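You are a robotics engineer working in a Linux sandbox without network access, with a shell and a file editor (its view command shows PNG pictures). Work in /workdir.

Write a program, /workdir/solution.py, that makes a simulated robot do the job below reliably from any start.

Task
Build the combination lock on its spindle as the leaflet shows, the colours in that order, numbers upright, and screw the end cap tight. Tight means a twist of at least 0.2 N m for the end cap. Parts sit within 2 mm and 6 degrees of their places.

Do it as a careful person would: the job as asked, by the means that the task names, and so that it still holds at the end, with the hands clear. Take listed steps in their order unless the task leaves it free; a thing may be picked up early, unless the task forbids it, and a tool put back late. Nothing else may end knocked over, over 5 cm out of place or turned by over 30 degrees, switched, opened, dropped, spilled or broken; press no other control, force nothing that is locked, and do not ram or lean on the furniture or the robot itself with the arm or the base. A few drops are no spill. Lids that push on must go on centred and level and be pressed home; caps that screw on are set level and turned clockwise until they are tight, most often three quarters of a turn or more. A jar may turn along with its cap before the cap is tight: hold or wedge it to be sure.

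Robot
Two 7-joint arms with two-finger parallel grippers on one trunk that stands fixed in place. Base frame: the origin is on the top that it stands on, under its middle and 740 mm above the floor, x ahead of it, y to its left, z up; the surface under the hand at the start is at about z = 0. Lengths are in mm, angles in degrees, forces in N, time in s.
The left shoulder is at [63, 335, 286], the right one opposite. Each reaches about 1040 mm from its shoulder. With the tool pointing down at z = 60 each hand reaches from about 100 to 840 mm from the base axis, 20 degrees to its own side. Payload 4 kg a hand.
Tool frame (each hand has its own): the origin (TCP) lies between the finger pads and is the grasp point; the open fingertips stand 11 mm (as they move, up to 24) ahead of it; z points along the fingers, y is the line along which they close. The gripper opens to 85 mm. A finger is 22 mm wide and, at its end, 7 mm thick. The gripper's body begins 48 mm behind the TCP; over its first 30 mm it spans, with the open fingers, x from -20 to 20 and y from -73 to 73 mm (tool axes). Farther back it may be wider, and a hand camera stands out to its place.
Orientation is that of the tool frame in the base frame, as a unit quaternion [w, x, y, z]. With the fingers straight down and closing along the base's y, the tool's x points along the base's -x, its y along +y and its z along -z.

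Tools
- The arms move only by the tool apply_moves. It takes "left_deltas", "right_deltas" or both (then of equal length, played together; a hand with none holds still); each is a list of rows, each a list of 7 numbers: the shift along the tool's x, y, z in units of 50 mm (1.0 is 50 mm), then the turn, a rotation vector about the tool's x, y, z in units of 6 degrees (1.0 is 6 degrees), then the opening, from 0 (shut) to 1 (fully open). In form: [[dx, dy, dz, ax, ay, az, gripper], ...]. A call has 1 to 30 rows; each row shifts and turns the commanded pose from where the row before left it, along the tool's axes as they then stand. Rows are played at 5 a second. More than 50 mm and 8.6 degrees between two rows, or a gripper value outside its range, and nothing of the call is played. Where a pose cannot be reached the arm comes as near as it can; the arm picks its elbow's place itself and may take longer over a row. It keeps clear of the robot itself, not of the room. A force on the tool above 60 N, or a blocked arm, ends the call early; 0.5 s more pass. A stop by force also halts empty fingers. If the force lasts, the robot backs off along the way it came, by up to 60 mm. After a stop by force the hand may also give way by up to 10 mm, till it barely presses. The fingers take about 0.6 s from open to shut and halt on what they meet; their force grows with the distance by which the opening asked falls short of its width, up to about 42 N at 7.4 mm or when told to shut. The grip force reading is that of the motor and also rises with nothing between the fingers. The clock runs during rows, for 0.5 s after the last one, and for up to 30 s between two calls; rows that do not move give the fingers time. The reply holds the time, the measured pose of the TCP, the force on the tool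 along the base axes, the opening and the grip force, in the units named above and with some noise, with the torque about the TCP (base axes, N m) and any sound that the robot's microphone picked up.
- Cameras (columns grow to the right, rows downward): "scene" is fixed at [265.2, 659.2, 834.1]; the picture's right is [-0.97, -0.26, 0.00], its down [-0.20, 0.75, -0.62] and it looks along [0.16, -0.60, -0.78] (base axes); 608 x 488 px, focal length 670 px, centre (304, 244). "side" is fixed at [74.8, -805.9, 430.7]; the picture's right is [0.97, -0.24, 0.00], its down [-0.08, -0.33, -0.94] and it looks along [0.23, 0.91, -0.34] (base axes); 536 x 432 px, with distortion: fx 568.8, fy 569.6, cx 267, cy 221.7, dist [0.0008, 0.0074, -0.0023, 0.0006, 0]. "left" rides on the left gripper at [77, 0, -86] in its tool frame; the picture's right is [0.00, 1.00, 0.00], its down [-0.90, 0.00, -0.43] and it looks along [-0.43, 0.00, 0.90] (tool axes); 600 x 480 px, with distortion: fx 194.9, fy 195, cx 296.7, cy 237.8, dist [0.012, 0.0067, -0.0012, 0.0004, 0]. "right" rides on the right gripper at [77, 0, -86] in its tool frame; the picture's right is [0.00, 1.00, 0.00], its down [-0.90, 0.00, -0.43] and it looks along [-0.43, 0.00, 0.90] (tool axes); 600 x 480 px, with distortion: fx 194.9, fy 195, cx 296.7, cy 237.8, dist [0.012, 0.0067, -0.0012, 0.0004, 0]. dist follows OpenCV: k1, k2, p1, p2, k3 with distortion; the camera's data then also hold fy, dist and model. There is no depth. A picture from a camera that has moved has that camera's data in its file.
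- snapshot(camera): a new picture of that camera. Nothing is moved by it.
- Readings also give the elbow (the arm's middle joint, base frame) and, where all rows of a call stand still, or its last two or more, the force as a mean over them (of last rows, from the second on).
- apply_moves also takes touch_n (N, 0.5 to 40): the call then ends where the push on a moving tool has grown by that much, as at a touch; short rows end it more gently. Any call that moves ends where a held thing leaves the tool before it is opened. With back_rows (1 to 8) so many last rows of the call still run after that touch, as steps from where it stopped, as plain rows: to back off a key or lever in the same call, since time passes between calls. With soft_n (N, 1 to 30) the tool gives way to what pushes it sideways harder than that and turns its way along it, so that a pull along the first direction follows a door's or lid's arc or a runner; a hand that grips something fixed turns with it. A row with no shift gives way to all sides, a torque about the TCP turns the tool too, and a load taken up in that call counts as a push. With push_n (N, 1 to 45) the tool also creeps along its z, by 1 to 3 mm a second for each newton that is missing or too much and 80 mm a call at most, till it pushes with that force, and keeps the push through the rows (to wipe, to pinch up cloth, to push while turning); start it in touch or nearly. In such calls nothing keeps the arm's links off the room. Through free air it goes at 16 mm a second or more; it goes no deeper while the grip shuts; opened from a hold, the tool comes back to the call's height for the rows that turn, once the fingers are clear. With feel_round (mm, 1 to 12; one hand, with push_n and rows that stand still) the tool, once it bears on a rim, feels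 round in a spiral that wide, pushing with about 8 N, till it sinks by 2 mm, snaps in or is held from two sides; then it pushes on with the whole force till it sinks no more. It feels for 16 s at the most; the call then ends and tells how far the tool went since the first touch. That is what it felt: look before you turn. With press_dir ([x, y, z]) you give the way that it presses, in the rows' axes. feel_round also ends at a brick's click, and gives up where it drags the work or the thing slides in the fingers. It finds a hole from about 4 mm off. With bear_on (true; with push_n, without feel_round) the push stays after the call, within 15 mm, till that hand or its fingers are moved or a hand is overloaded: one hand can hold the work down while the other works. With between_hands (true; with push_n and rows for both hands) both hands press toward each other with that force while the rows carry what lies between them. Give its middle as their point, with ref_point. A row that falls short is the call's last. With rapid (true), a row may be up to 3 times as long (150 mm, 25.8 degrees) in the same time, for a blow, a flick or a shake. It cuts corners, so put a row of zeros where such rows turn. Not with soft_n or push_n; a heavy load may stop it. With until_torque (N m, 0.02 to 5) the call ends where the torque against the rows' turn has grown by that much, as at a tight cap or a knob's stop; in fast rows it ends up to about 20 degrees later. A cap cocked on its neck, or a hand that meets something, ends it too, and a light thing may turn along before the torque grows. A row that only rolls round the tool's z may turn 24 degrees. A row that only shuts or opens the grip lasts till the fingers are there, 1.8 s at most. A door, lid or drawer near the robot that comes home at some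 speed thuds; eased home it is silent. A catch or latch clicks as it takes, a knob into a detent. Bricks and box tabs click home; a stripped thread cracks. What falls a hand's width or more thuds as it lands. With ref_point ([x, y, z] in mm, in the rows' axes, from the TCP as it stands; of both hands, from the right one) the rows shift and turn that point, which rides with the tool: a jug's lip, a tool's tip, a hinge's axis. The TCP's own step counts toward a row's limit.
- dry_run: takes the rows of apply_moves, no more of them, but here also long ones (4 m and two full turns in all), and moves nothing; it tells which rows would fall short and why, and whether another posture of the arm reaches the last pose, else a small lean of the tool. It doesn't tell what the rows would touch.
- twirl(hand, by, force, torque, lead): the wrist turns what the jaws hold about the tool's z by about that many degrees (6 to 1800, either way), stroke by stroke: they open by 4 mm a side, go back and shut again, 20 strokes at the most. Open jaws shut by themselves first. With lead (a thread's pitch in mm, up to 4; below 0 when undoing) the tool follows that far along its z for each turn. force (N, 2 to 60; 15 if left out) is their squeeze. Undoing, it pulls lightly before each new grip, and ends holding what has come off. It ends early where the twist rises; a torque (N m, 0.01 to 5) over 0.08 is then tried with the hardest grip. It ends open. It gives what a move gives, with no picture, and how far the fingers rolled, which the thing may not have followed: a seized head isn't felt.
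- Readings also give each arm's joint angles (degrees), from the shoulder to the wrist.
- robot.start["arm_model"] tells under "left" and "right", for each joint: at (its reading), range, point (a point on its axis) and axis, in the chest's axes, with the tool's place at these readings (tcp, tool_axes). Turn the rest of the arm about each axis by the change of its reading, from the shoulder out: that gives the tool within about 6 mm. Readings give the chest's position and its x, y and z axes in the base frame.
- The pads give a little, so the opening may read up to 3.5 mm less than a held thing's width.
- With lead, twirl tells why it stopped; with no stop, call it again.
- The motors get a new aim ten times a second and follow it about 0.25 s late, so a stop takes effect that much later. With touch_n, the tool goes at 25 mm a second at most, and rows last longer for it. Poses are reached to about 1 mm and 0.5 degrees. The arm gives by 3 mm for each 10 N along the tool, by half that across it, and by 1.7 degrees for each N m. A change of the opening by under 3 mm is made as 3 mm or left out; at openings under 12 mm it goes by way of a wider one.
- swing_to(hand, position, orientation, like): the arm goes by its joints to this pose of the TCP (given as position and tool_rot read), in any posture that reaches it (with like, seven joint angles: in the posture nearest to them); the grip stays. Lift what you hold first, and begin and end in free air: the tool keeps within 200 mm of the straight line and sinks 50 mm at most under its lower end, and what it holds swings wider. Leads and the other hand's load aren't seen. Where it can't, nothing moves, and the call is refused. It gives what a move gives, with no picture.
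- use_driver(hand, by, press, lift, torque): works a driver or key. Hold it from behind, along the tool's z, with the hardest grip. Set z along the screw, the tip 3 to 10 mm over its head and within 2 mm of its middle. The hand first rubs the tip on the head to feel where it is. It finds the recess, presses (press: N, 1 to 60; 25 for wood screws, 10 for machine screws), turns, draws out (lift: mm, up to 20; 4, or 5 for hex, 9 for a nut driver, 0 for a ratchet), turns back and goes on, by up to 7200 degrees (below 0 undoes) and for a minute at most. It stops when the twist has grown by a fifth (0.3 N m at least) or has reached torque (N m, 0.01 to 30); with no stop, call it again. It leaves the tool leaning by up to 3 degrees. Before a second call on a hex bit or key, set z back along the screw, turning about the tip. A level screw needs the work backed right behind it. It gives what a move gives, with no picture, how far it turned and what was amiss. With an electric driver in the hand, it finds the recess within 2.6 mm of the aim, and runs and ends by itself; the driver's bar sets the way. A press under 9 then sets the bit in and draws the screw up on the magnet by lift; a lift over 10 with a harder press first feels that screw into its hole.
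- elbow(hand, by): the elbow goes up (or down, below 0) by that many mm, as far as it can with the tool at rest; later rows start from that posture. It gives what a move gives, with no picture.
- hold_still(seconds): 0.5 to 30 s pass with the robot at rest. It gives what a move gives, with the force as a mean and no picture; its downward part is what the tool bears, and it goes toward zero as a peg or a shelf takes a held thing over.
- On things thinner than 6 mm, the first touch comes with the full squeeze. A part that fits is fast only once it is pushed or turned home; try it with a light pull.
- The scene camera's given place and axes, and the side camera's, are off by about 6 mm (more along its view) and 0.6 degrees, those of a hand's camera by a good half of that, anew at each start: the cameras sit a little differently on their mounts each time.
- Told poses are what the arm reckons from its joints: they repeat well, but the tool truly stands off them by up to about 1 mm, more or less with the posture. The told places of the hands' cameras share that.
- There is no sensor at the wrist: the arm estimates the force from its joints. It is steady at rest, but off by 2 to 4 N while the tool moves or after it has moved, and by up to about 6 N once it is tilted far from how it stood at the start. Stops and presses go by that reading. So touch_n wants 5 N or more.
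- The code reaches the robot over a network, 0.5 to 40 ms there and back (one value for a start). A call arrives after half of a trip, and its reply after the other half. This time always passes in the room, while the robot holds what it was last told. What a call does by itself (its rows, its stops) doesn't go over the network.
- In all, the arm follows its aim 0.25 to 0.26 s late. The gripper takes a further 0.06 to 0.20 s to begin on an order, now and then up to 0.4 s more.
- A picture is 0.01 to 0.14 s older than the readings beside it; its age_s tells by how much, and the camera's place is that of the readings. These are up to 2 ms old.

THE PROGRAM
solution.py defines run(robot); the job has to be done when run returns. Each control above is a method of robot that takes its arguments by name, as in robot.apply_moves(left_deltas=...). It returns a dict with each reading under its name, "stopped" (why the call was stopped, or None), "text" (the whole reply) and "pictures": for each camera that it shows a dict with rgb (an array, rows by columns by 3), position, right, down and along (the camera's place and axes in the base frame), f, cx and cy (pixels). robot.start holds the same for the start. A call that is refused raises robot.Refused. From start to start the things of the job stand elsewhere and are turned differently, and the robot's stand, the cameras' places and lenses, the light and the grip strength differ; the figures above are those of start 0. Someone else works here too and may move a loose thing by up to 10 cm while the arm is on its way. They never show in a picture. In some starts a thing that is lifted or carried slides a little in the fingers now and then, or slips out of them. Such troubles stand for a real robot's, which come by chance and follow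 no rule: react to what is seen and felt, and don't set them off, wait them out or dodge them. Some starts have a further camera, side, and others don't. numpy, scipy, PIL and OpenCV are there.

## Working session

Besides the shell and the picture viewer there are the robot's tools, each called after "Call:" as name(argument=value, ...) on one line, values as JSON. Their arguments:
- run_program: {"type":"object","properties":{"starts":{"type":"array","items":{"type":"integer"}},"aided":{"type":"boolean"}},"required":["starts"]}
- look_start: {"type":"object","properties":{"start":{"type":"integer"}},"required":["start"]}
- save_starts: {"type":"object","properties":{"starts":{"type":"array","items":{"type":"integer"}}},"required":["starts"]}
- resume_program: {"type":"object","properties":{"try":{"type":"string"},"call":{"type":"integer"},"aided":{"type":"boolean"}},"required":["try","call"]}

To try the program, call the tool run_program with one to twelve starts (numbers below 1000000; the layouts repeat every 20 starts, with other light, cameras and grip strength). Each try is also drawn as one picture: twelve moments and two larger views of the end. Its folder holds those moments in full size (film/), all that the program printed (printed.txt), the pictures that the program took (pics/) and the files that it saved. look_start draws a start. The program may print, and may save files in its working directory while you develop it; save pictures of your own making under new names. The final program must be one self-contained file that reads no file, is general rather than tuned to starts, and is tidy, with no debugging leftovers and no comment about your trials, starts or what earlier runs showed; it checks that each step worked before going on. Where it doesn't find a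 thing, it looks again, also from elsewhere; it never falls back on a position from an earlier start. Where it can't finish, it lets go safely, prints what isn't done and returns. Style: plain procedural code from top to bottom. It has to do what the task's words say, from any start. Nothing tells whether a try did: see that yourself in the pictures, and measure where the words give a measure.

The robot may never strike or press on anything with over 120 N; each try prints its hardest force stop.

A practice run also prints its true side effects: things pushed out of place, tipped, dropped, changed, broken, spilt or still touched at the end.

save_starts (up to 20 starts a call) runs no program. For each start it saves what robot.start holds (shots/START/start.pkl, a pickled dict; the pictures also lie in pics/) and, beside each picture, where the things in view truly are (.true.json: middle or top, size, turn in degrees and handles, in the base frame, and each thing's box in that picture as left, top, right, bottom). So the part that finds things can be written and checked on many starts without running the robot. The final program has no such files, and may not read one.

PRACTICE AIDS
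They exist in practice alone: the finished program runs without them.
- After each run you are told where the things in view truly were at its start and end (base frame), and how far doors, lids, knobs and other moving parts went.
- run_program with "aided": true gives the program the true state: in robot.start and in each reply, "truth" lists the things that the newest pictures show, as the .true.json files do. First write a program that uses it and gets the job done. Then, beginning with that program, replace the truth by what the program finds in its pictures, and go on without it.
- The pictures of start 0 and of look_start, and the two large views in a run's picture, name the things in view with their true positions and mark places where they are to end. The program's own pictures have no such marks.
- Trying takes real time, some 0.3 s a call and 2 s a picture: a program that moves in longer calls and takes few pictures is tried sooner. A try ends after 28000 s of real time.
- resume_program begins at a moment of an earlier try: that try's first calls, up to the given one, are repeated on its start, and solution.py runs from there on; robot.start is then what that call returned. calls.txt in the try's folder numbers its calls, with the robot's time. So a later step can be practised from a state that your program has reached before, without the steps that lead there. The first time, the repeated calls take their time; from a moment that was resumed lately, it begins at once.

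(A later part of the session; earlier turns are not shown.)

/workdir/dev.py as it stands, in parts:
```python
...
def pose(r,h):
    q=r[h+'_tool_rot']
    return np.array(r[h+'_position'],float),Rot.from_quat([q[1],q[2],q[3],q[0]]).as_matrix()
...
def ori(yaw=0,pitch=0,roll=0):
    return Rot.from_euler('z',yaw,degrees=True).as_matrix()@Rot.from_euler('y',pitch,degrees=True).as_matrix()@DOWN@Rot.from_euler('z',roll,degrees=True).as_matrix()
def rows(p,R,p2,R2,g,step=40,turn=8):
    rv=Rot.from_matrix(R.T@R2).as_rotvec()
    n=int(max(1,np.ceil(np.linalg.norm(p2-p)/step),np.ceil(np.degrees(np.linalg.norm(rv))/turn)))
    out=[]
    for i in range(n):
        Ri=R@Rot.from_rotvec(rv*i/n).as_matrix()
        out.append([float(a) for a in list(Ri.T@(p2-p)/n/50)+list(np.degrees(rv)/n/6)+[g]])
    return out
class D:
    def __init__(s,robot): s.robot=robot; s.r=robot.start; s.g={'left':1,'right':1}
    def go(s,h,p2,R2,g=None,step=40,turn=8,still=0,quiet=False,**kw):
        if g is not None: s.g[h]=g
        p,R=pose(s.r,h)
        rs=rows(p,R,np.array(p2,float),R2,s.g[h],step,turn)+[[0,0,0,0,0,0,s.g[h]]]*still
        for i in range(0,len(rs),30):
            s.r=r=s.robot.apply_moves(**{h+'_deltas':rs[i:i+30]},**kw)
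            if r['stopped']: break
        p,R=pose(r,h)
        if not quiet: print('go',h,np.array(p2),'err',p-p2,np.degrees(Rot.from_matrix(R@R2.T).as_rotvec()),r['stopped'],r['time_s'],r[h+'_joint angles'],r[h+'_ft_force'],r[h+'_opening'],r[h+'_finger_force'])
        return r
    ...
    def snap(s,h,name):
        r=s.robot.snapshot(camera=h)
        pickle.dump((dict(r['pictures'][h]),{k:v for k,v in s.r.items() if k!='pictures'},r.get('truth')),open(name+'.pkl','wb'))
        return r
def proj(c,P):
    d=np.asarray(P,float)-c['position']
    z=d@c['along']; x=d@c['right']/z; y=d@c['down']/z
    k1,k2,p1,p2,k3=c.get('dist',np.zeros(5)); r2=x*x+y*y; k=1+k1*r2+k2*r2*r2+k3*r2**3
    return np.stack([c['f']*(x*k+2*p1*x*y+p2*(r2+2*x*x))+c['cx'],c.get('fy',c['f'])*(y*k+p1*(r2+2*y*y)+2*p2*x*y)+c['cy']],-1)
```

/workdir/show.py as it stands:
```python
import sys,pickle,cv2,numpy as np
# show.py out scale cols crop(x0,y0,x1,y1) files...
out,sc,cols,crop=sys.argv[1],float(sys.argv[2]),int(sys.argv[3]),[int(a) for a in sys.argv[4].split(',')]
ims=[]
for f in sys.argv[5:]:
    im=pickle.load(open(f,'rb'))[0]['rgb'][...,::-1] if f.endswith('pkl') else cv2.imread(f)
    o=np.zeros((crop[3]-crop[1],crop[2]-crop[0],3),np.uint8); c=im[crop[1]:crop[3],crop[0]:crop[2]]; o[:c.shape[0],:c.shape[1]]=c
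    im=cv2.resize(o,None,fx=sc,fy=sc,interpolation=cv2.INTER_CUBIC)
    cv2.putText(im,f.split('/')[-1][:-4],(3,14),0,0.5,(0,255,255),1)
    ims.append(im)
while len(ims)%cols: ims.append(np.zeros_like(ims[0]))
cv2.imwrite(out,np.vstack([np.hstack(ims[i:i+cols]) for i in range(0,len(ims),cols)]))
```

Call:
run_program(starts=[0], aided=true)

```text
start 0: the program ran to its end; ended at 51 s after 38 calls; force stops 0; side effects: none; picture: runs/003_start0/film.png
truly, at the start (base frame, mm): code hub middle [251.0, 265.0, 15.0], turned 52.0 degrees; blue number ring middle [308.0, -197.0, 15.0], turned -4.0 degrees; spacer ring middle [395.0, 259.0, 19.0], turned -90.0 degrees; code hub middle [333.0, -7.0, 15.0], turned 95.0 degrees; yellow number ring middle [313.0, -286.0, 15.0], turned 6.0 degrees; spacer ring middle [395.0, 191.0, 19.0], turned -90.0 degrees; code hub middle [334.0, 84.0, 15.0], turned -121.0 degrees; red number ring middle [201.0, 151.0, 12.0], turned -54.0 degrees; spacer ring middle [395.0, 123.0, 19.0], turned -90.0 degrees; code hub middle [308.0, 293.0, 15.0], turned 65.0 degrees; green number ring middle [196.0, 32.0, 11.0], turned -119.0 degrees; spacer ring middle [395.0, 55.0, 19.0], turned -90.0 degrees; code hub middle [346.0, 276.0, 15.0], turned -3.0 degrees; orange number ring middle [229.0, -122.0, 15.0], turned 150.0 degrees; reset collar middle [446.0, -57.0, 15.0], turned 132.0 degrees; end cap middle [420.0, -176.0, 19.0], turned 90.0 degrees
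truly, at the end (base frame, mm): code hub middle [251.0, 265.0, 15.0], turned 52.0 degrees; blue number ring middle [308.0, -197.0, 15.0], turned -4.0 degrees; spacer ring middle [395.0, 259.0, 19.0], turned -90.0 degrees; code hub middle [333.0, -7.0, 15.0], turned 95.0 degrees; yellow number ring middle [313.0, -286.0, 15.0], turned 6.0 degrees; spacer ring middle [395.0, 191.0, 19.0], turned -90.0 degrees; code hub middle [334.0, 84.0, 15.0], turned -121.0 degrees; red number ring middle [201.0, 151.0, 12.0], turned -54.0 degrees; spacer ring middle [395.0, 123.0, 19.0], turned -90.0 degrees; code hub middle [308.0, 293.0, 15.0], turned 66.0 degrees; green number ring middle [196.0, 32.0, 11.0], turned -119.0 degrees; spacer ring middle [395.0, 55.0, 19.0], turned -90.0 degrees; code hub middle [346.0, 276.0, 15.0], turned -3.0 degrees; orange number ring middle [229.0, -122.0, 15.0], turned 150.0 degrees; reset collar middle [446.0, -57.0, 15.0], turned 132.0 degrees; end cap middle [420.0, -176.0, 19.0], turned 90.0 degrees
 35.8, -6.9, 121.2, 9.9, 23.7, 135.7] [-2.4, -0.8, -0.2] 49.6 0.1
go right [ 360 -120   45] err [-0.3  0.4 -0.3] [ 0.11 -0.34 -0.23] None 40.0 [29.6, 33.5, -7.3, 121.3, 9.7, 25.3, 135.3] [-1.5, -0.4, -2.6] 36.8 0.0
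go right [ 360 -120   10] err [-0.4  0.2 22.2] [ 0.11 -0.34 -0.23] stopped in row 9 (right hand): the force on the tool changed by as much as was asked; the commanded pose now lies on the row's line, as far along as the tool got 42.3 [29.9, 35.3, -6.8, 121.7, 10.3, 23.2, 134.7] [-2.2, -0.8, -0.5] 36.8 0.1
go right [ 360 -120   45] err [ 0.2  0.1 -0.8] [-0.11  0.34  0.23] None 43.7 [28.8, 33.9, -8.1, 120.7, 10.1, 26.3, 135.6] [-2.6, -1.1, -3.5] 21.8 0.1
go right [ 360 -120   10] err [ 0.2 -0.2 23.3] [-0.11  0.23  0.23] stopped in row 8 (right hand): the force on the tool changed by as much as was asked; the commanded pose now lies on the row's line, as far along as the tool got 45.8 [29.1, 35.4, -7.7, 121.1, 10.7, 24.4, 135.0] [-2.0, 0.8, -1.1] 22.1 0.0
go right [ 360 -120   45] err [ 0.4 -0.2 -0.4] [ 0.   -0.23 -0.34] None 47.1 [29.0, 33.6, -8.0, 121.1, 10.5, 25.7, 134.6] [-1.4, -1.0, -1.3] 0.0 33.9
go right [ 360 -120   10] err [-0.1 -0.8 23. ] [ 0.   -0.23 -0.34] stopped in row 9 (right hand): the force on the tool changed by as much as was asked; the commanded pose now lies on the row's line, as far along as the tool got 49.5 [29.3, 35.3, -7.5, 121.6, 11.2, 23.6, 134.0] [-1.0, -0.7, -1.0] 0.0 31.5
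time_s: 49.5
left_position: [301.1, 329.7, 300.2]
left_tool_rot: [0.0, 0.002, 1.0, 0.0]
left_ft_force: [1.5, -0.6, 1.3]
left_ft_torque: [0.18, 0.05, 0.12]
left_opening: 85.1
left_finger_force: 0.1
left_joint angles: [-23.1, -8.1, -19.2, 114.7, -2.8, 72.9, -174.8]
left_elbow: [1.1, 311.0, 701.9]
right_position: [359.9, -120.8, 33.0]
right_tool_rot: [0.002, 0.003, 1.0, 0.0]
right_ft_force: [-1.0, -0.7, -1.0]
right_ft_torque: [0.26, 0.04, 0.04]
right_opening: 0.0
right_finger_force: 31.5
right_joint angles: [29.3, 35.3, -7.5, 121.6, 11.2, 23.6, 134.0]
right_elbow: [274.0, -216.0, 630.1]
right joints allow a turn about the tool's z of: [360.0, -100.0]
chest position: [-0.1, -0.1, 285.9]
chest axes: [[1.0, 0.0, 0.0], [0.0, 1.0, 0.0], [0.0, 0.0, 1.0]]
stopped in row 9 (right hand): the force on the tool changed by as much as was asked; the commanded pose now lies on the row's line, as far along as the tool got
go right [ 360 -120  145] err [ 0.6  0.8 -0.1] [0.   0.   0.23] None 50.7 [23.9, 21.5, -14.2, 114.9, 7.4, 44.5, 137.8] [-2.2, -1.2, -1.8] 0.0 33.7
```

```bash
cd /workdir; cut -c1-420 runs/003_start0/printed.txt | sed 's/(right hand): the force on the tool changed by as much as was asked; the commanded pose now lies on the row.s line, as far along as the tool got//' | head -32; python3 show.py v/a.png 1.6 2 50,0,550,330 runs/003_start0/{h0,h1,h2,h3,h4,h5}.pkl
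```

```text
go right [300 -54 200] err [-0.3  0.  -0.2] [-0.11 -0.11  0.  ] None 1.4 [39.0, 15.8, -12.4, 110.0, 4.2, 54.6, 126.7] [-1.4, -0.7, -2.1] 85.1 0.1
go left [300 230 300] err [ 0.  -0.5 -0.4] [-0.35 -0.16  0.2 ] None 4.8 [-6.4, 17.9, 37.9, 129.7, -47.5, 96.6, -19.1] [3.7, -3.9, 4.2] 85.1 0.1
go left [300 130 270] err [-0.8  0.  -0.2] [ 0.13  0.14 -0.09] None 6.1 [6.9, 17.2, 30.8, 139.2, -63.0, 82.7, -20.8] [2.2, -2.4, 5.5] 85.1 0.0
grip 0.25882352941176473 21.8 0.1 [300.0, -54.2, 200.2] [-1.2, -0.7, -2.1] None
go right [300 -54 200] err [ 0.1  0.  -0.3] [-0.16 -0.   -0.4 ] None 11.2 [52.5, 15.1, 4.6, 110.4, -1.4, 54.6, 42.4] [-1.2, 0.0, -0.9] 21.8 0.0
grip 0.43529411764705883 36.8 0.1 [300.1, -54.1, 199.6] [-1.2, 0.0, -1.0] None
grip 1 84.8 0.2 [300.1, -54.1, 199.6] [-1.2, 0.0, -0.9] None
go left [300 330 300] err [1.8 0.2 1.1] [0. 0. 0.] None 17.5 [-23.2, -8.1, -19.3, 114.5, -2.8, 73.1, -175.0] [0.4, -0.7, 1.7] 85.1 0.1
[300.1, -54.1, 199.6] [0.001, 0.709, 0.705, -0.001] [-1.2, 0.0, -0.9]
[300.1, -54.1, 199.6] [0.001, 0.709, 0.705, -0.001] [-1.2, 0.0, -0.9]
[300.1, -54.1, 199.6] [0.001, 0.709, 0.705, -0.001] [-1.2, 0.0, -0.9]
[300.1, -54.1, 199.6] [0.001, 0.709, 0.705, -0.001] [-1.2, 0.0, -0.9]
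go right [400 -54 200] err [ 0.8  0.4 -0.9] [0.11 0.   0.34] None 23.4 [29.8, 24.5, -12.7, 97.0, 6.0, 59.0, 135.9] [-2.8, 0.2, -1.4] 84.8 0.0
go right [400 -54 200] err [-0.4  0.1  0.4] [ 0.23 -0.11  0.23] None 24.1 [29.9, 24.2, -12.7, 97.2, 5.9, 59.1, 135.7] [-2.7, 0.4, -2.3] 84.8 0.1
go right [400 -54 200] err [-0.4  0.1  0.3] [ 0.23 -0.11 -0.34] None 24.9 [30.0, 24.2, -12.6, 97.2, 5.9, 59.1, 135.2] [-2.2, -0.6, -2.1] 84.8 0.1
go right [ 300 -200  100] err [ 0.2 -1.   1.8] [-0.34  0.11  0.11] None 27.0 [19.5, 17.7, -10.7, 134.1, 7.2, 28.8, 144.1] [-0.5, 0.7, -1.1] 84.8 0.2
go right [ 300 -200  100] err [-0.5  0.  -0.2] [-0.34  0.11  0.11] None 28.2 [19.8, 18.1, -10.6, 134.3, 7.4, 28.4, 143.7] [-1.0, 0.4, -1.8] 84.8 0.1
go right [ 300 -200  100] err [ 0.7  0.1 -0.3] [0.23 0.23 0.11] None 29.3 [18.8, 18.2, -11.1, 134.2, 6.7, 28.2, 144.9] [-1.3, 0.5, -1.2] 84.8 0.1
{'stopped': None, 'text': 'right hand would fall short: row 2, 3, 4 (row 2: joint 6, 7 at its end (1 is at the shoulder); short by 1.0 mm and 116.0 degrees; no clear posture reaches the last pose from here)', 'right hand would fall short': 'row 2, 3, 4 (row 2: joint 6, 7 at its end (1 is at the shoulder); short by 1.0 mm and 116.0 degrees; no clear posture reaches the last pose from here)', 'truth': [{'name': 'code h
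go right [ 360 -120   45] err [0.4 0.3 0.1] [ 0.23 -0.34 -0.34] None 31.1 [30.1, 33.4, -6.4, 121.3, 8.3, 25.3, 136.7] [-3.4, -1.5, -1.4] 84.8 0.1
go right [ 360 -120   10] err [ 0.4 -0.4 10. ] [0.   0.11 0.11] stopped in row 16  34.8 [30.3, 37.2, -5.9, 121.6, 9.5, 21.7, 136.2] [-1.4, -0.2, -1.1] 84.8 0.6
go right [ 360 -120   45] err [0.2 0.1 0. ] [-0.11  0.23  0.11] None 36.2 [29.4, 33.7, -7.4, 120.8, 9.1, 26.2, 136.4] [-1.3, 1.0, -1.6] 49.6 0.1
go right [ 360 -120   10] err [ 0.1  0.3 20.1] [0.   0.23 0.11] stopped in row 10  38.7 [29.8, 35.8, -6.9, 121.2, 9.9, 23.7, 135.7] [-2.4, -0.8, -0.2] 49.6 0.1
go right [ 360 -120   45] err [-0.3  0.4 -0.3] [ 0.11 -0.34 -0.23] None 40.0 [29.6, 33.5, -7.3, 121.3, 9.7, 25.3, 135.3] [-1.5, -0.4, -2.6] 36.8 0.0
go right [ 360 -120   10] err [-0.4  0.2 22.2] [ 0.11 -0.34 -0.23] stopped in row 9  42.3 [29.9, 35.3, -6.8, 121.7, 10.3, 23.2, 134.7] [-2.2, -0.8, -0.5] 36.8 0.1
go right [ 360 -120   45] err [ 0.2  0.1 -0.8] [-0.11  0.34  0.23] None 43.7 [28.8, 33.9, -8.1, 120.7, 10.1, 26.3, 135.6] [-2.6, -1.1, -3.5] 21.8 0.1
go right [ 360 -120   10] err [ 0.2 -0.2 23.3] [-0.11  0.23  0.23] stopped in row 8  45.8 [29.1, 35.4, -7.7, 121.1, 10.7, 24.4, 135.0] [-2.0, 0.8, -1.1] 22.1 0.0
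go right [ 360 -120   45] err [ 0.4 -0.2 -0.4] [ 0.   -0.23 -0.34] None 47.1 [29.0, 33.6, -8.0, 121.1, 10.5, 25.7, 134.6] [-1.4, -1.0, -1.3] 0.0 33.9
go right [ 360 -120   10] err [-0.1 -0.8 23. ] [ 0.   -0.23 -0.34] stopped in row 9  49.5 [29.3, 35.3, -7.5, 121.6, 11.2, 23.6, 134.0] [-1.0, -0.7, -1.0] 0.0 31.5
time_s: 49.5
left_position: [301.1, 329.7, 300.2]
left_tool_rot: [0.0, 0.002, 1.0, 0.0]
```

View /workdir/v/a.png

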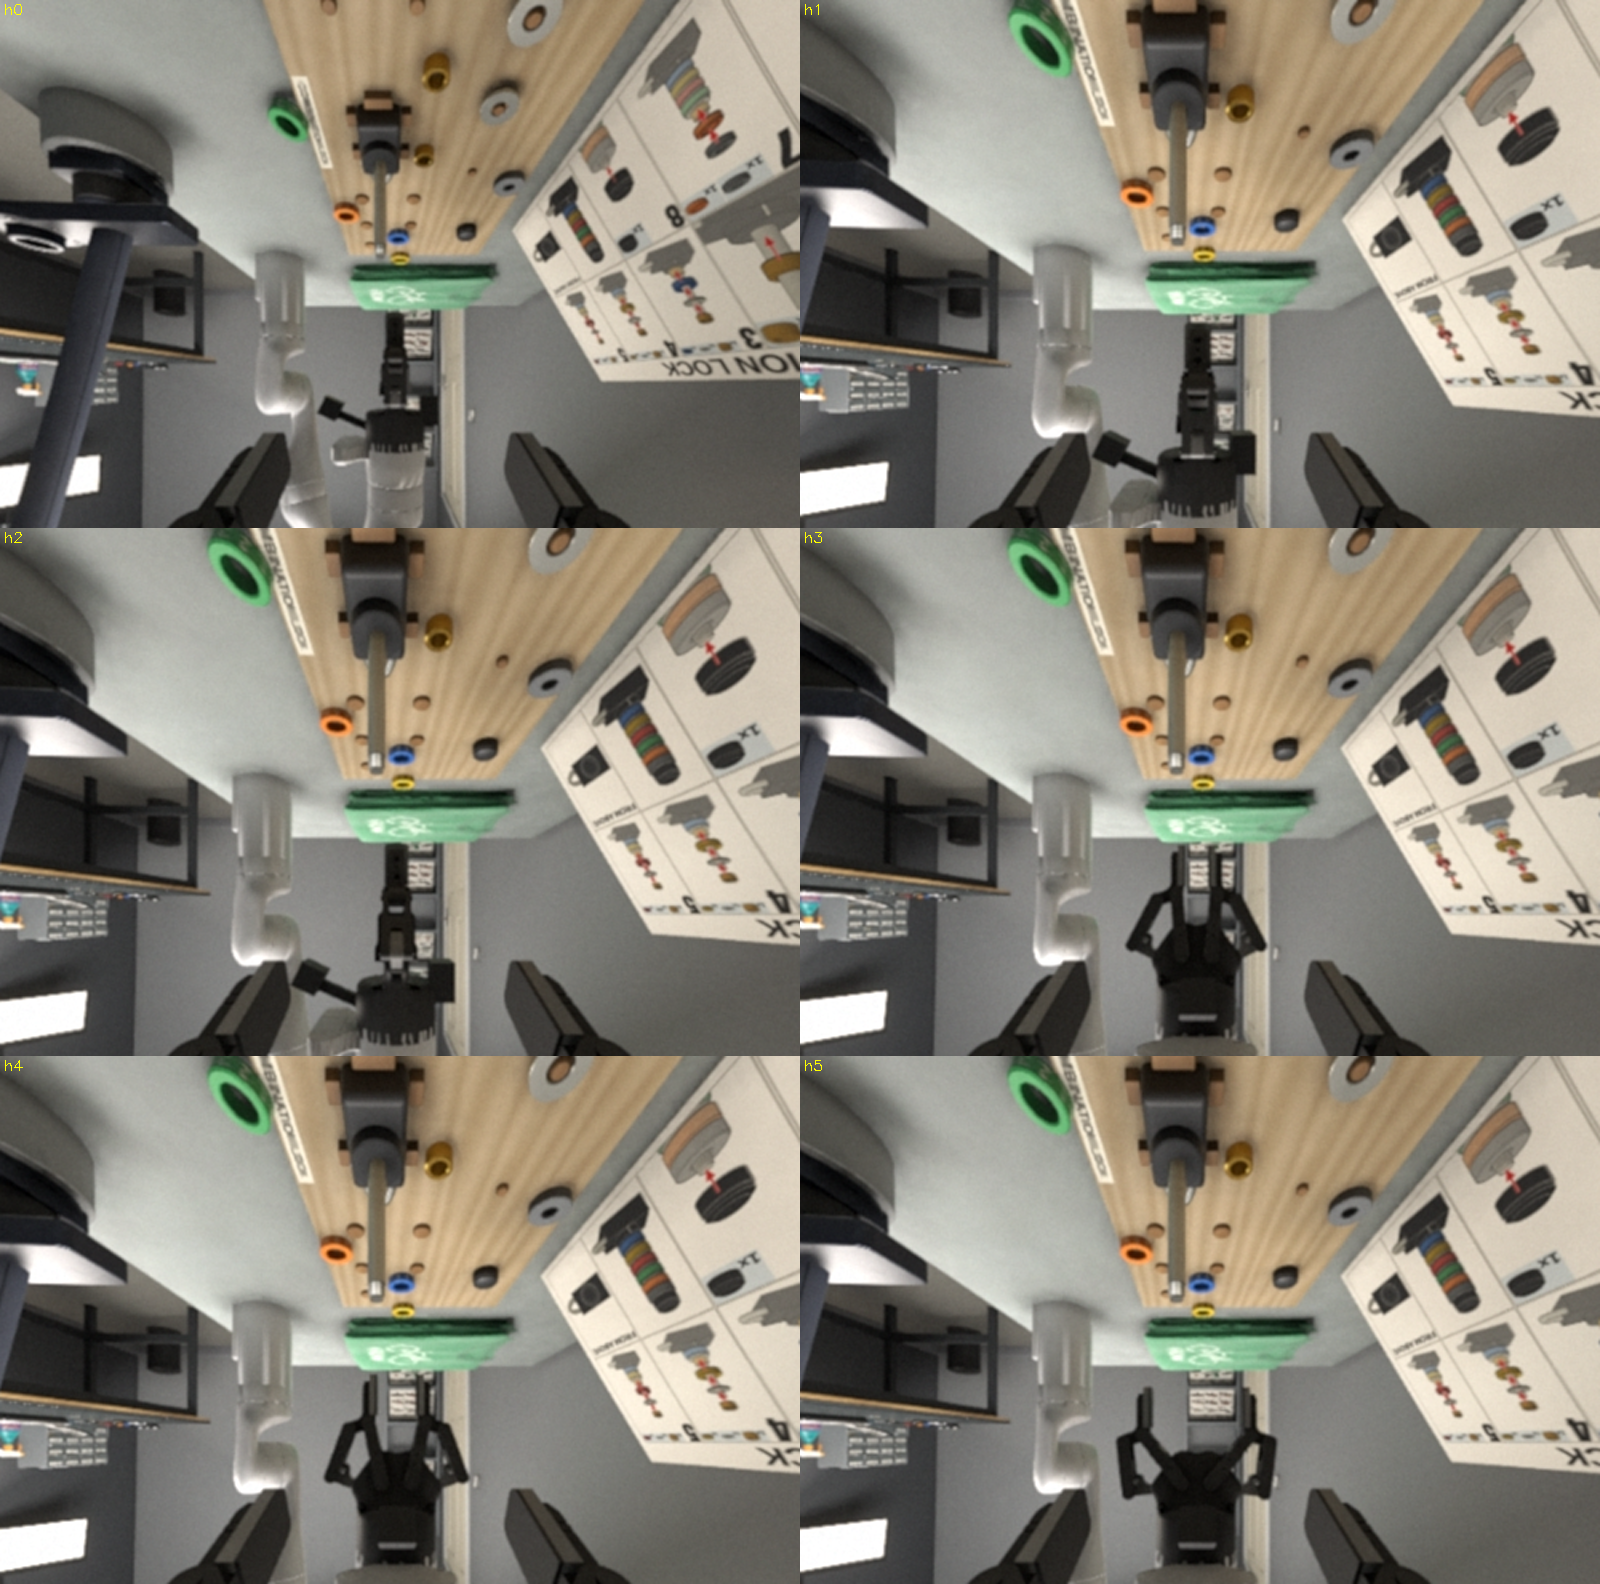

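```bash
cd /workdir; python3 -c "
from dev import *
import cv2
out=[]
for n,ax in [('h0',0),('h2',0),('h4',1)]:
    c,r,_=pickle.load(open(f'runs/003_start0/{n}.pkl','rb'))
    p,R=pose(r,'right')
    s=3
    a,z=np.meshgrid(np.arange(-100,120,1/s),np.arange(-220,40,1/s))
    P=p+a[...,None]*R[:,ax]+z[...,None]*R[:,2]
    uv=proj(c,P).astype(np.float32)
    im=cv2.remap(c['rgb'][...,::-1].copy(),uv[...,0],uv[...,1],cv2.INTER_CUBIC)
    im=(255*(im/255.)**0.55).astype(np.uint8)
    for x in range(-100,120,20):
        cv2.line(im,((x+100)*s,0),((x+100)*s,9999),(0,255,255) if x==0 else (0,120,0),1); cv2.putText(im,str(x),((x+100)*s,12),0,0.4,(0,0,255))
    for y in range(-220,40,20):
        cv2.line(im,(0,(y+220)*s),(9999,(y+220)*s),(0,255,255) if y==0 else (0,120,0),1); cv2.putText(im,str(y),(0,(y+220)*s),0,0.4,(0,0,255))
    out.append(im)
cv2.imwrite('v/a.png',np.hstack(out))
"
cat > solution.py <<'E'
import sys; sys.path.insert(0,'/workdir')
from dev import *
def run(robot):
    d=D(robot)
    h='right'
    cp,cR=pose(robot.start,h)
    def mv(p2,R2=None,still=0,tag='',step=40):
        nonlocal cp,cR
        R2=cR if R2 is None else R2
        p2=np.array(p2,float)
        r=robot.apply_moves(right_deltas=rows(cp,cR,p2,R2,1,step)+[[0,0,0,0,0,0,1]]*still)
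        cp,cR=p2,R2
        p,R=pose(r,h)
        c=robot.snapshot(camera=h)['pictures'][h]
        Rc=np.array([c['right'],c['down'],c['along']]).T
        print(tag,cp,'err',p-cp,np.degrees(Rot.from_matrix(R@cR.T).as_rotvec()),'cam',cR.T@(c['position']-cp),R.T@(c['position']-p),r['right_ft_force'],r['time_s'])
    mv([350,-100,200])
    for i in range(2): mv(cp,tag='zero')
    for i in range(4): mv(cp+[0.3,0,0],tag='+.3x')
    for i in range(4): mv(cp+[-0.3,0,0],tag='-.3x')
    for i in range(3): mv(cp+[0,1,0],tag='+1y')
    for i in range(3): mv(cp+[0,-1,0],tag='-1y')
    for i in range(4): mv(cp+[0,0,-5],tag='-5z')
    for i in range(3):
        mv([350,-100,250],tag='up'); mv([350,-100,180],tag='down')
    for i in range(3):
        mv([300,0,250],ori(40),tag='away'); mv([350,-100,180],ori(0),tag='back',still=3)
E
```

```text
(no output)
```

View /workdir/v/a.png

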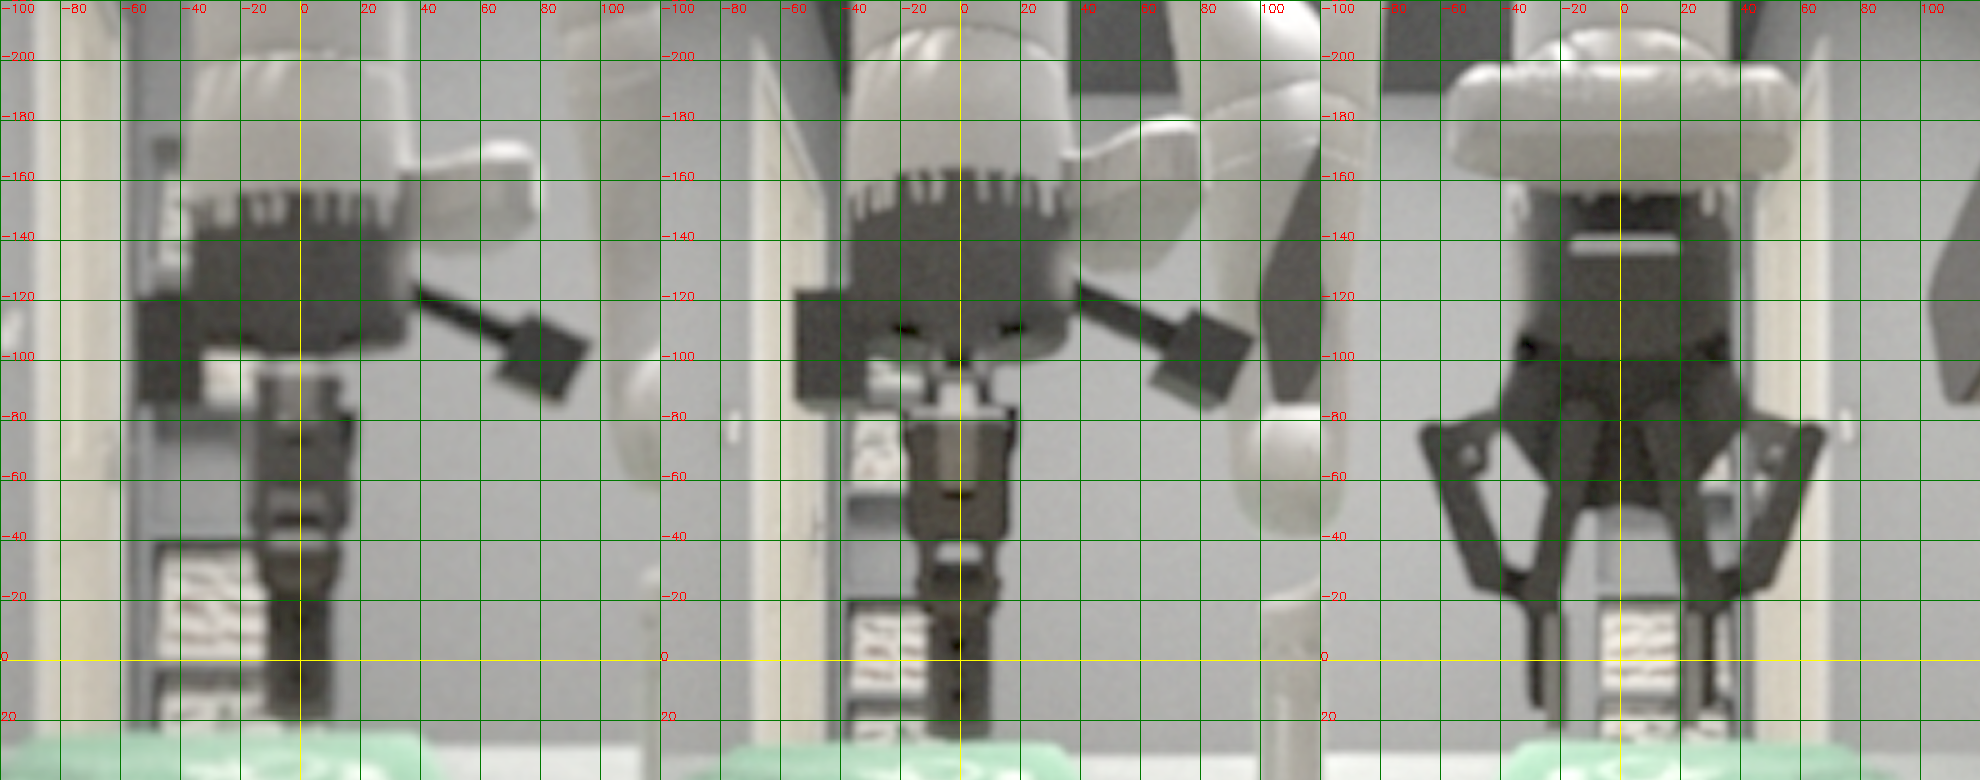

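Call:
run_program(starts=[0])

```text
start 0: the program ran to its end; ended at 35 s after 66 calls; force stops 0; side effects: none; picture: runs/004_start0/film.png
truly, at the start (base frame, mm): code hub middle [251.0, 265.0, 15.0], turned 52.0 degrees; blue number ring middle [308.0, -197.0, 15.0], turned -4.0 degrees; spacer ring middle [395.0, 259.0, 19.0], turned -90.0 degrees; code hub middle [333.0, -7.0, 15.0], turned 95.0 degrees; yellow number ring middle [313.0, -286.0, 15.0], turned 6.0 degrees; spacer ring middle [395.0, 191.0, 19.0], turned -90.0 degrees; code hub middle [334.0, 84.0, 15.0], turned -121.0 degrees; red number ring middle [201.0, 151.0, 12.0], turned -54.0 degrees; spacer ring middle [395.0, 123.0, 19.0], turned -90.0 degrees; code hub middle [308.0, 293.0, 15.0], turned 65.0 degrees; green number ring middle [196.0, 32.0, 11.0], turned -119.0 degrees; spacer ring middle [395.0, 55.0, 19.0], turned -90.0 degrees; code hub middle [346.0, 276.0, 15.0], turned -3.0 degrees; orange number ring middle [229.0, -122.0, 15.0], turned 150.0 degrees; reset collar middle [446.0, -57.0, 15.0], turned 132.0 degrees; end cap middle [420.0, -176.0, 19.0], turned 90.0 degrees
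truly, at the end (base frame, mm): code hub middle [251.0, 265.0, 15.0], turned 52.0 degrees; blue number ring middle [308.0, -197.0, 15.0], turned -4.0 degrees; spacer ring middle [395.0, 259.0, 19.0], turned -90.0 degrees; code hub middle [333.0, -7.0, 15.0], turned 95.0 degrees; yellow number ring middle [313.0, -286.0, 15.0], turned 6.0 degrees; spacer ring middle [395.0, 191.0, 19.0], turned -90.0 degrees; code hub middle [334.0, 84.0, 15.0], turned -121.0 degrees; red number ring middle [201.0, 151.0, 12.0], turned -54.0 degrees; spacer ring middle [395.0, 123.0, 19.0], turned -90.0 degrees; code hub middle [308.0, 293.0, 15.0], turned 65.0 degrees; green number ring middle [196.0, 32.0, 11.0], turned -119.0 degrees; spacer ring middle [395.0, 55.0, 19.0], turned -90.0 degrees; code hub middle [346.0, 276.0, 15.0], turned -3.0 degrees; orange number ring middle [229.0, -122.0, 15.0], turned 150.0 degrees; reset collar middle [446.0, -57.0, 15.0], turned 132.0 degrees; end cap middle [420.0, -176.0, 19.0], turned 90.0 degrees
1.2, -1.0, 0.2] 11.8
-1y [350. -98. 200.] err [ 0.1 -0.4  0.2] [0. 0. 0.] cam [ 76.2  -1.5 -86.9] [ 76.3  -1.1 -86.7] [-0.8, -1.0, -0.4] 12.6
-1y [350. -99. 200.] err [ 0.4 -0.3 -0.8] [0. 0. 0.] cam [ 75.9  -1.5 -85.9] [ 76.3  -1.2 -86.7] [-1.8, -0.8, 0.2] 13.3
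-1y [ 350. -100.  200.] err [ 0.5 -0.4  0.2] [0. 0. 0.] cam [ 75.8  -1.4 -87.1] [ 76.3  -1.  -86.9] [-1.7, -0.5, 0.1] 14.1
-5z [ 350. -100.  195.] err [ 0.4  0.1 -0.2] [0. 0. 0.] cam [ 75.9  -1.  -86.1] [ 76.3  -1.1 -86.3] [-0.3, 0.7, -0.1] 14.9
-5z [ 350. -100.  190.] err [ 0.6  0.2 -0.3] [0. 0. 0.] cam [ 75.9  -0.9 -86.3] [ 76.5  -1.1 -86.6] [-1.2, 1.4, -1.4] 15.7
-5z [ 350. -100.  185.] err [ 0.5  0.2 -0.1] [0. 0. 0.] cam [ 76.1  -1.1 -86.4] [ 76.6  -1.3 -86.5] [-1.9, 2.0, -1.1] 16.5
-5z [ 350. -100.  180.] err [-0.4 -0.2 -0.4] [0. 0. 0.] cam [ 76.3  -1.3 -86.4] [ 75.9  -1.1 -86.8] [-2.2, 1.7, -0.3] 17.3
up [ 350. -100.  250.] err [ 0.1 -0.5  0.1] [ 0.11 -0.11  0.  ] cam [ 76.2  -1.5 -86.4] [ 76.13  -0.83 -86.45] [-1.8, 0.0, -1.2] 18.3
down [ 350. -100.  180.] err [ 0.2  0.1 -1. ] [ 0.    0.11 -0.11] cam [ 76.1  -1.2 -86. ] [ 76.47  -1.45 -86.85] [-1.2, 0.5, -0.8] 19.2
up [ 350. -100.  250.] err [ 0.6 -0.1  0. ] [ 0.11 -0.11  0.  ] cam [ 75.7  -1.3 -86.3] [ 76.13  -1.03 -86.45] [-1.0, 0.9, -2.2] 20.2
down [ 350. -100.  180.] err [ 0.1  0.1 -0.7] [0.   0.11 0.  ] cam [ 76.3  -1.  -86.2] [ 76.57  -1.1  -86.75] [-0.7, 0.4, -0.4] 21.2
up [ 350. -100.  250.] err [ 0.6 -0.3  0.6] [ 0.11 -0.23  0.  ] cam [ 76.   -1.7 -86.9] [ 76.25  -1.23 -86.61] [-3.6, -1.1, -2.1] 22.2
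down [ 350. -100.  180.] err [ 0.1  0.3 -0.5] [-0.11  0.11  0.  ] cam [ 76.1  -0.8 -86.5] [ 76.37  -1.27 -86.85] [-2.5, -0.7, -0.9] 23.2
away [300.   0. 250.] err [ 0.4  0.6 -0.6] [0.11 0.04 0.13] cam [ 76.76  -1.25 -85.7 ] [ 77.4   -1.11 -86.36] [-1.3, -1.9, -2.9] 24.8
back [ 350. -100.  180.] err [-0.1 -0.5 -0.2] [ 0.11 -0.23 -0.23] cam [ 76.8  -1.2 -86.3] [ 76.35  -0.83 -86.81] [-2.1, 0.1, -0.2] 27.0
away [300.   0. 250.] err [-0.1  0.3 -0.6] [ 0.04 -0.11  0.24] cam [ 77.13  -1.07 -86.1 ] [ 77.09  -1.1  -86.84] [-2.9, 0.5, -1.7] 28.6
back [ 350. -100.  180.] err [ 0.4 -0.2  0. ] [ 0.    0.   -0.11] cam [ 75.9  -1.3 -86.7] [ 76.3   -1.25 -86.7 ] [-1.9, -0.4, -0.4] 30.8
away [300.   0. 250.] err [-0.4  0.2 -0.5] [0.   0.   0.24] cam [ 77.48  -1.17 -86.3 ] [ 77.31  -1.26 -86.8 ] [-1.9, -2.0, -2.4] 32.4
back [ 350. -100.  180.] err [-0.1 -0.2 -0.3] [ 0.23 -0.23 -0.11] cam [ 76.9  -1.5 -86.3] [ 76.45  -1.11 -86.91] [-1.3, -0.3, -1.8] 34.5
```

```bash
cd /workdir; cut -c1-200 runs/004_start0/printed.txt | head -16
```

```text
 [ 350. -100.  200.] err [-0.1 -0.7 -0.6] [0. 0. 0.] cam [ 76.1  -1.6 -86.2] [ 76.   -0.9 -86.8] [-1.6, -0.8, -2.0] 1.5
zero [ 350. -100.  200.] err [ 0.2 -0.4 -0.1] [0. 0. 0.] cam [ 75.9  -1.3 -86.5] [ 76.1  -0.9 -86.6] [-1.6, -0.8, -2.0] 2.3
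zero [ 350. -100.  200.] err [ 0.2 -0.4 -0.2] [0. 0. 0.] cam [ 76.   -1.3 -86.5] [ 76.2  -0.9 -86.7] [-1.6, -0.7, -2.0] 3.1
+.3x [ 350.3 -100.   200. ] err [-0.1 -0.4 -0.1] [0. 0. 0.] cam [ 76.3  -1.3 -86.5] [ 76.2  -0.9 -86.6] [-1.6, -0.7, -2.0] 3.9
+.3x [ 350.6 -100.   200. ] err [ 0.8 -0.1 -0.2] [0. 0. 0.] cam [ 75.7  -1.2 -86.5] [ 76.5  -1.1 -86.7] [-2.2, -0.7, -0.8] 4.7
+.3x [ 350.9 -100.   200. ] err [ 0.4 -0.1 -0.2] [0. 0. 0.] cam [ 76.1  -1.2 -86.5] [ 76.5  -1.1 -86.7] [-2.2, -0.7, -0.7] 5.5
+.3x [ 351.2 -100.   200. ] err [ 0.1 -0.1 -0.2] [0. 0. 0.] cam [ 76.4  -1.2 -86.6] [ 76.5  -1.1 -86.8] [-2.3, -0.7, -0.7] 6.2
-.3x [ 350.9 -100.   200. ] err [ 0.4 -0.1 -0.2] [0. 0. 0.] cam [ 76.1  -1.2 -86.5] [ 76.5  -1.1 -86.7] [-2.2, -0.7, -0.7] 7.0
-.3x [ 350.6 -100.   200. ] err [ 0.7 -0.1 -0.2] [0. 0. 0.] cam [ 75.8  -1.2 -86.5] [ 76.5  -1.1 -86.7] [-2.1, -0.7, -0.7] 7.8
-.3x [ 350.3 -100.   200. ] err [ 0.2 -0.2 -0.1] [0. 0. 0.] cam [ 76.1  -1.1 -86.7] [ 76.3  -0.9 -86.8] [-2.0, -0.8, -0.8] 8.6
-.3x [ 350. -100.  200.] err [ 0.8 -0.2 -0.3] [0. 0. 0.] cam [ 75.6  -1.1 -86.5] [ 76.4  -0.9 -86.8] [-2.0, -0.8, -0.8] 9.4
+1y [350. -99. 200.] err [ 0.2 -0.2 -0.3] [0. 0. 0.] cam [ 76.1  -1.4 -86.2] [ 76.3  -1.2 -86.5] [-1.7, -1.4, 0.2] 10.2
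+1y [350. -98. 200.] err [ 0.1 -0.4 -0.4] [0. 0. 0.] cam [ 76.3  -1.4 -86.2] [ 76.4  -1.  -86.6] [-1.3, -1.2, 0.3] 11.0
+1y [350. -97. 200.] err [-0.1 -0.3 -0.5] [0. 0. 0.] cam [ 76.5  -1.5 -86. ] [ 76.4  -1.2 -86.5] [-1.2, -1.0, 0.2] 11.8
-1y [350. -98. 200.] err [ 0.1 -0.4  0.2] [0. 0. 0.] cam [ 76.2  -1.5 -86.9] [ 76.3  -1.1 -86.7] [-0.8, -1.0, -0.4] 12.6
-1y [350. -99. 200.] err [ 0.4 -0.3 -0.8] [0. 0. 0.] cam [ 75.9  -1.5 -85.9] [ 76.3  -1.2 -86.7] [-1.8, -0.8, 0.2] 13.3
```

```bash
cd /workdir; python3 - <<'E'
import re
s=open('dev.py').read()
s=s.replace("def __init__(s,robot): s.robot=robot; s.r=robot.start; s.g={'left':1,'right':1}","def __init__(s,robot): s.robot=robot; s.r=robot.start; s.g={h:min(1,s.r[h+'_opening']/85) for h in ('left','right')}; s.c={h:pose(s.r,h) for h in s.g}")
s=s.replace("        p,R=pose(s.r,h)\n        rs=","        p,R=p0,R0=s.c[h]; p2=np.array(p2,float)\n        rs=")
s=s.replace("        p,R=pose(r,h)\n        if not quiet","        p,R=pose(r,h)\n        s.c[h]=(p2,R2)\n        if r['stopped']:\n            u=(p2-p0)/max(1e-9,np.linalg.norm(p2-p0)); s.c[h]=(p0+u*((p-p0)@u),R2 if np.allclose(R0,R2) else R)\n        if not quiet")
s=s.replace("r['stopped'],r['time_s']","(r['stopped'] or '')[:70],r['time_s']")
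open('dev.py','w').write(s)
E
cat > solution.py <<'E'
import sys; sys.path.insert(0,'/workdir')
from dev import *
def run(robot):
    d=D(robot)
    S=np.array([235,0,140.])
    def at(h,P,yaw,pitch,off=(0,0,20)):
        R=ori(yaw,pitch); d.go(h,np.array(P)-R@np.array(off),R,still=1)
    d.go('left',[400,400,250],ori(-90))
    d.go('right',[300,-100,250],ori(-90))
    i=0
    for yaw,pitch in [(-90,0),(-90,35),(-135,35),(-135,0),(-180,0),(-180,35),(-225,35),(-225,0),(-270,0),(-270,35)]:
        at('right',S+[0,0,25],yaw,pitch); d.snap('right',f's{i}'); i+=1
    d.go('right',[300,-100,250],ori(-180))
    for n,P in [('blue',[278,-234,15]),('cap',[397,-128,19]),('collar',[370,-44,15]),('spacer',[345,55,19])]:
        at('right',np.array(P)+[0,0,150],-180,0)
        for j,(yaw,pitch) in enumerate([(-180,0),(-180,30),(-135,0)]):
            at('right',np.array(P)+[0,0,14],yaw,pitch); d.snap('right',f'{n}{j}')
        at('right',np.array(P)+[0,0,150],-180,0)
    d.go('right',[350,-250,250],ori(-180))
    d.go('left',[400,300,250],ori(-180))
    for n,P in [('hubU',[290,300,15]),('hubD',[221,356,6])]:
        at('left',np.array(P)+[0,0,100],-180,0)
        for j,(yaw,pitch) in enumerate([(-180,0),(-90,0),(-180,-35),(-90,-35)]):
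            at('left',np.array(P)+[0,0,14],yaw,pitch,(0,0,12) if pitch==0 else (20,0,0)); d.snap('left',f'{n}{j}')
        at('left',np.array(P)+[0,0,100],-180,0)
E
```

```text
(no output)
```

Call:
run_program(starts=[1], aided=true)

```text
start 1: the program ran to its end; ended at 102 s after 77 calls; force stops 1, the hardest at 66 N; side effects: none; picture: runs/005_start1/film.png
truly, at the start (base frame, mm): code hub middle [278.0, 93.0, 15.0], turned 61.0 degrees; blue number ring middle [278.0, -234.0, 15.0], turned 54.0 degrees; spacer ring middle [345.0, 259.0, 19.0], turned -90.0 degrees; code hub middle [290.0, 300.0, 15.0], turned 5.0 degrees; yellow number ring middle [157.0, -270.0, 14.0], turned 84.0 degrees; spacer ring middle [345.0, 191.0, 19.0], turned -90.0 degrees; code hub middle [179.0, 77.0, 15.0], turned 80.0 degrees; red number ring middle [351.0, -241.0, 15.0], turned 110.0 degrees; spacer ring middle [345.0, 123.0, 19.0], turned -90.0 degrees; code hub middle [221.0, 356.0, 6.0], turned -151.0 degrees; green number ring middle [263.0, -135.0, 15.0], turned -153.0 degrees; spacer ring middle [345.0, 55.0, 19.0], turned -90.0 degrees; code hub middle [177.0, 131.0, 15.0], turned 31.0 degrees; orange number ring middle [191.0, -126.0, 15.0], turned 38.0 degrees; reset collar middle [370.0, -44.0, 15.0], turned -105.0 degrees; end cap middle [397.0, -128.0, 19.0], turned 136.0 degrees
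truly, at the end (base frame, mm): code hub middle [278.0, 93.0, 15.0], turned 61.0 degrees; blue number ring middle [278.0, -233.0, 15.0], turned 54.0 degrees; spacer ring middle [345.0, 260.0, 19.0], turned -90.0 degrees; code hub middle [290.0, 300.0, 15.0], turned 5.0 degrees; yellow number ring middle [157.0, -270.0, 14.0], turned 84.0 degrees; spacer ring middle [345.0, 192.0, 19.0], turned -90.0 degrees; code hub middle [179.0, 77.0, 15.0], turned 80.0 degrees; red number ring middle [351.0, -241.0, 15.0], turned 110.0 degrees; spacer ring middle [345.0, 124.0, 19.0], turned -90.0 degrees; code hub middle [221.0, 356.0, 6.0], turned -151.0 degrees; green number ring middle [263.0, -135.0, 15.0], turned -153.0 degrees; spacer ring middle [345.0, 56.0, 19.0], turned -90.0 degrees; code hub middle [177.0, 131.0, 15.0], turned 31.0 degrees; orange number ring middle [191.0, -126.0, 15.0], turned 38.0 degrees; reset collar middle [370.0, -43.0, 15.0], turned -105.0 degrees; end cap middle [397.0, -128.0, 19.0], turned 136.0 degrees
    50.32] err [  5.4   -7.6  -23.32] [1.48 0.57 1.11]  60.4 [36.7, 58.1, -52.3, 116.8, -85.7, -67.5, 32.8] [1.3, -0.2, -2.5] 85.3 0.0
go right [345.  55.  53.] err [  5.   -7.5 -23.7] [1.44 0.72 0.8 ]  62.7 [13.1, 73.3, -77.4, 99.4, -105.2, -73.7, 117.3] [0.0, 0.1, -0.7] 85.3 0.0
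go right [345.  55. 189.] err [  6.6 -10.1 -23.2] [1.26 0.57 0.8 ]  64.7 [11.7, 57.5, -81.3, 92.4, -122.9, -79.9, 81.9] [0.4, 1.0, -1.5] 85.3 0.1
go right [ 350. -250.  250.] err [ 12.7 -10.8 -30.6] [1.26 0.57 0.92]  67.6 [-43.5, 55.1, -107.4, 115.4, -129.4, -87.5, 104.0] [0.6, 1.5, -0.6] 85.3 0.0
go left [400. 300. 250.] err [ 0.1 -0.2  0. ] [-0.23  0.23 -0.11]  70.5 [10.3, 8.4, 6.5, 108.6, -1.2, 63.2, -3.2] [1.1, 0.8, -0.7] 85.3 0.0
go left [290. 300. 135.] err [-0.7 -0.3  0.1] [ 0.11 -0.11  0.11]  72.0 [11.6, 7.0, 4.7, 138.3, -0.8, 34.6, -6.3] [1.0, 0.5, 0.7] 85.3 0.1
go left [290. 300.  41.] err [ 0.1 -0.2  0.4] [0.11 0.   0.11]  75.0 [-2.7, 27.5, -13.0, 145.0, 36.9, 10.1, -45.4] [0.9, 1.4, 0.4] 85.3 0.0
go left [290. 300.  41.] err [0.3 0.2 0.9] [ 0.08 -0.24  0.16]  78.2 [0.0, 27.0, -9.4, 145.2, 29.0, 9.1, -127.2] [0.7, -0.8, -0.1] 85.3 0.0
go left [273.62 300.    40.47] err [-0.12 -0.2   0.53] [-0.22  0.17  0.07]  81.3 [-30.4, 59.4, -53.6, 116.1, 35.7, 66.2, -47.7] [-0.3, 1.3, -0.8] 85.3 0.0
go left [290.   283.62  40.47] err [-0.3   0.38  0.13] [-0.05  0.13 -0.13]  84.5 [-62.3, 51.8, -46.1, 139.7, 11.4, 15.8, -76.9] [-1.6, 1.1, 0.0] 85.3 0.0
go left [290. 300. 135.] err [-0.1  0.3  0.9] [-0.    0.11  0.11]  87.7 [-52.5, 23.8, -75.3, 136.4, 34.9, 43.0, -48.8] [0.5, 0.1, -1.8] 85.3 0.0
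go left [221. 356. 126.] err [ 15.9 -12.3   3.3] [-0.11  0.11  0.23]  88.8 [-75.9, 23.3, -88.3, 144.9, 37.0, 40.7, -42.3] [1.5, -0.3, -1.0] 85.3 0.1
go left [221. 356.  32.] err [ 16.  -12.1  95.3] [-0.    0.23  0.23]  89.6 [-74.6, 24.3, -88.0, 145.1, 38.7, 41.0, -44.6] [1.2, 0.1, -0.6] 85.3 0.1
go left [221. 356.  32.] err [ 16.9 -12.3  95.1] [-0.32  0.32 -0.  ]  92.8 [-68.2, 10.3, -68.9, 145.0, 17.4, 32.7, -105.2] [0.4, 0.3, 0.3] 85.3 0.0
go left [204.62 356.    31.47] err [ 16.48 -12.5   95.63] [-0.15  0.17  0.29]  95.9 [-48.3, 54.0, -73.4, 123.4, 33.3, 78.4, -50.9] [0.1, 0.2, -0.8] 85.3 0.0
go left [221.   339.62  31.47] err [ 16.3  -11.82  95.63] [0.03 0.35 0.31]  99.1 [-92.5, 42.5, -69.7, 139.1, 11.8, 40.3, -77.2] [-0.5, 1.9, 0.0] 85.3 0.0
go left [221. 356. 126.] err [ 16.6 -12.   95.9] [-0.11  0.23  0.11]  102.3 [-92.9, 33.5, -121.2, 132.6, 30.1, 69.3, -44.9] [0.3, 1.4, -0.5] 85.3 0.1
```

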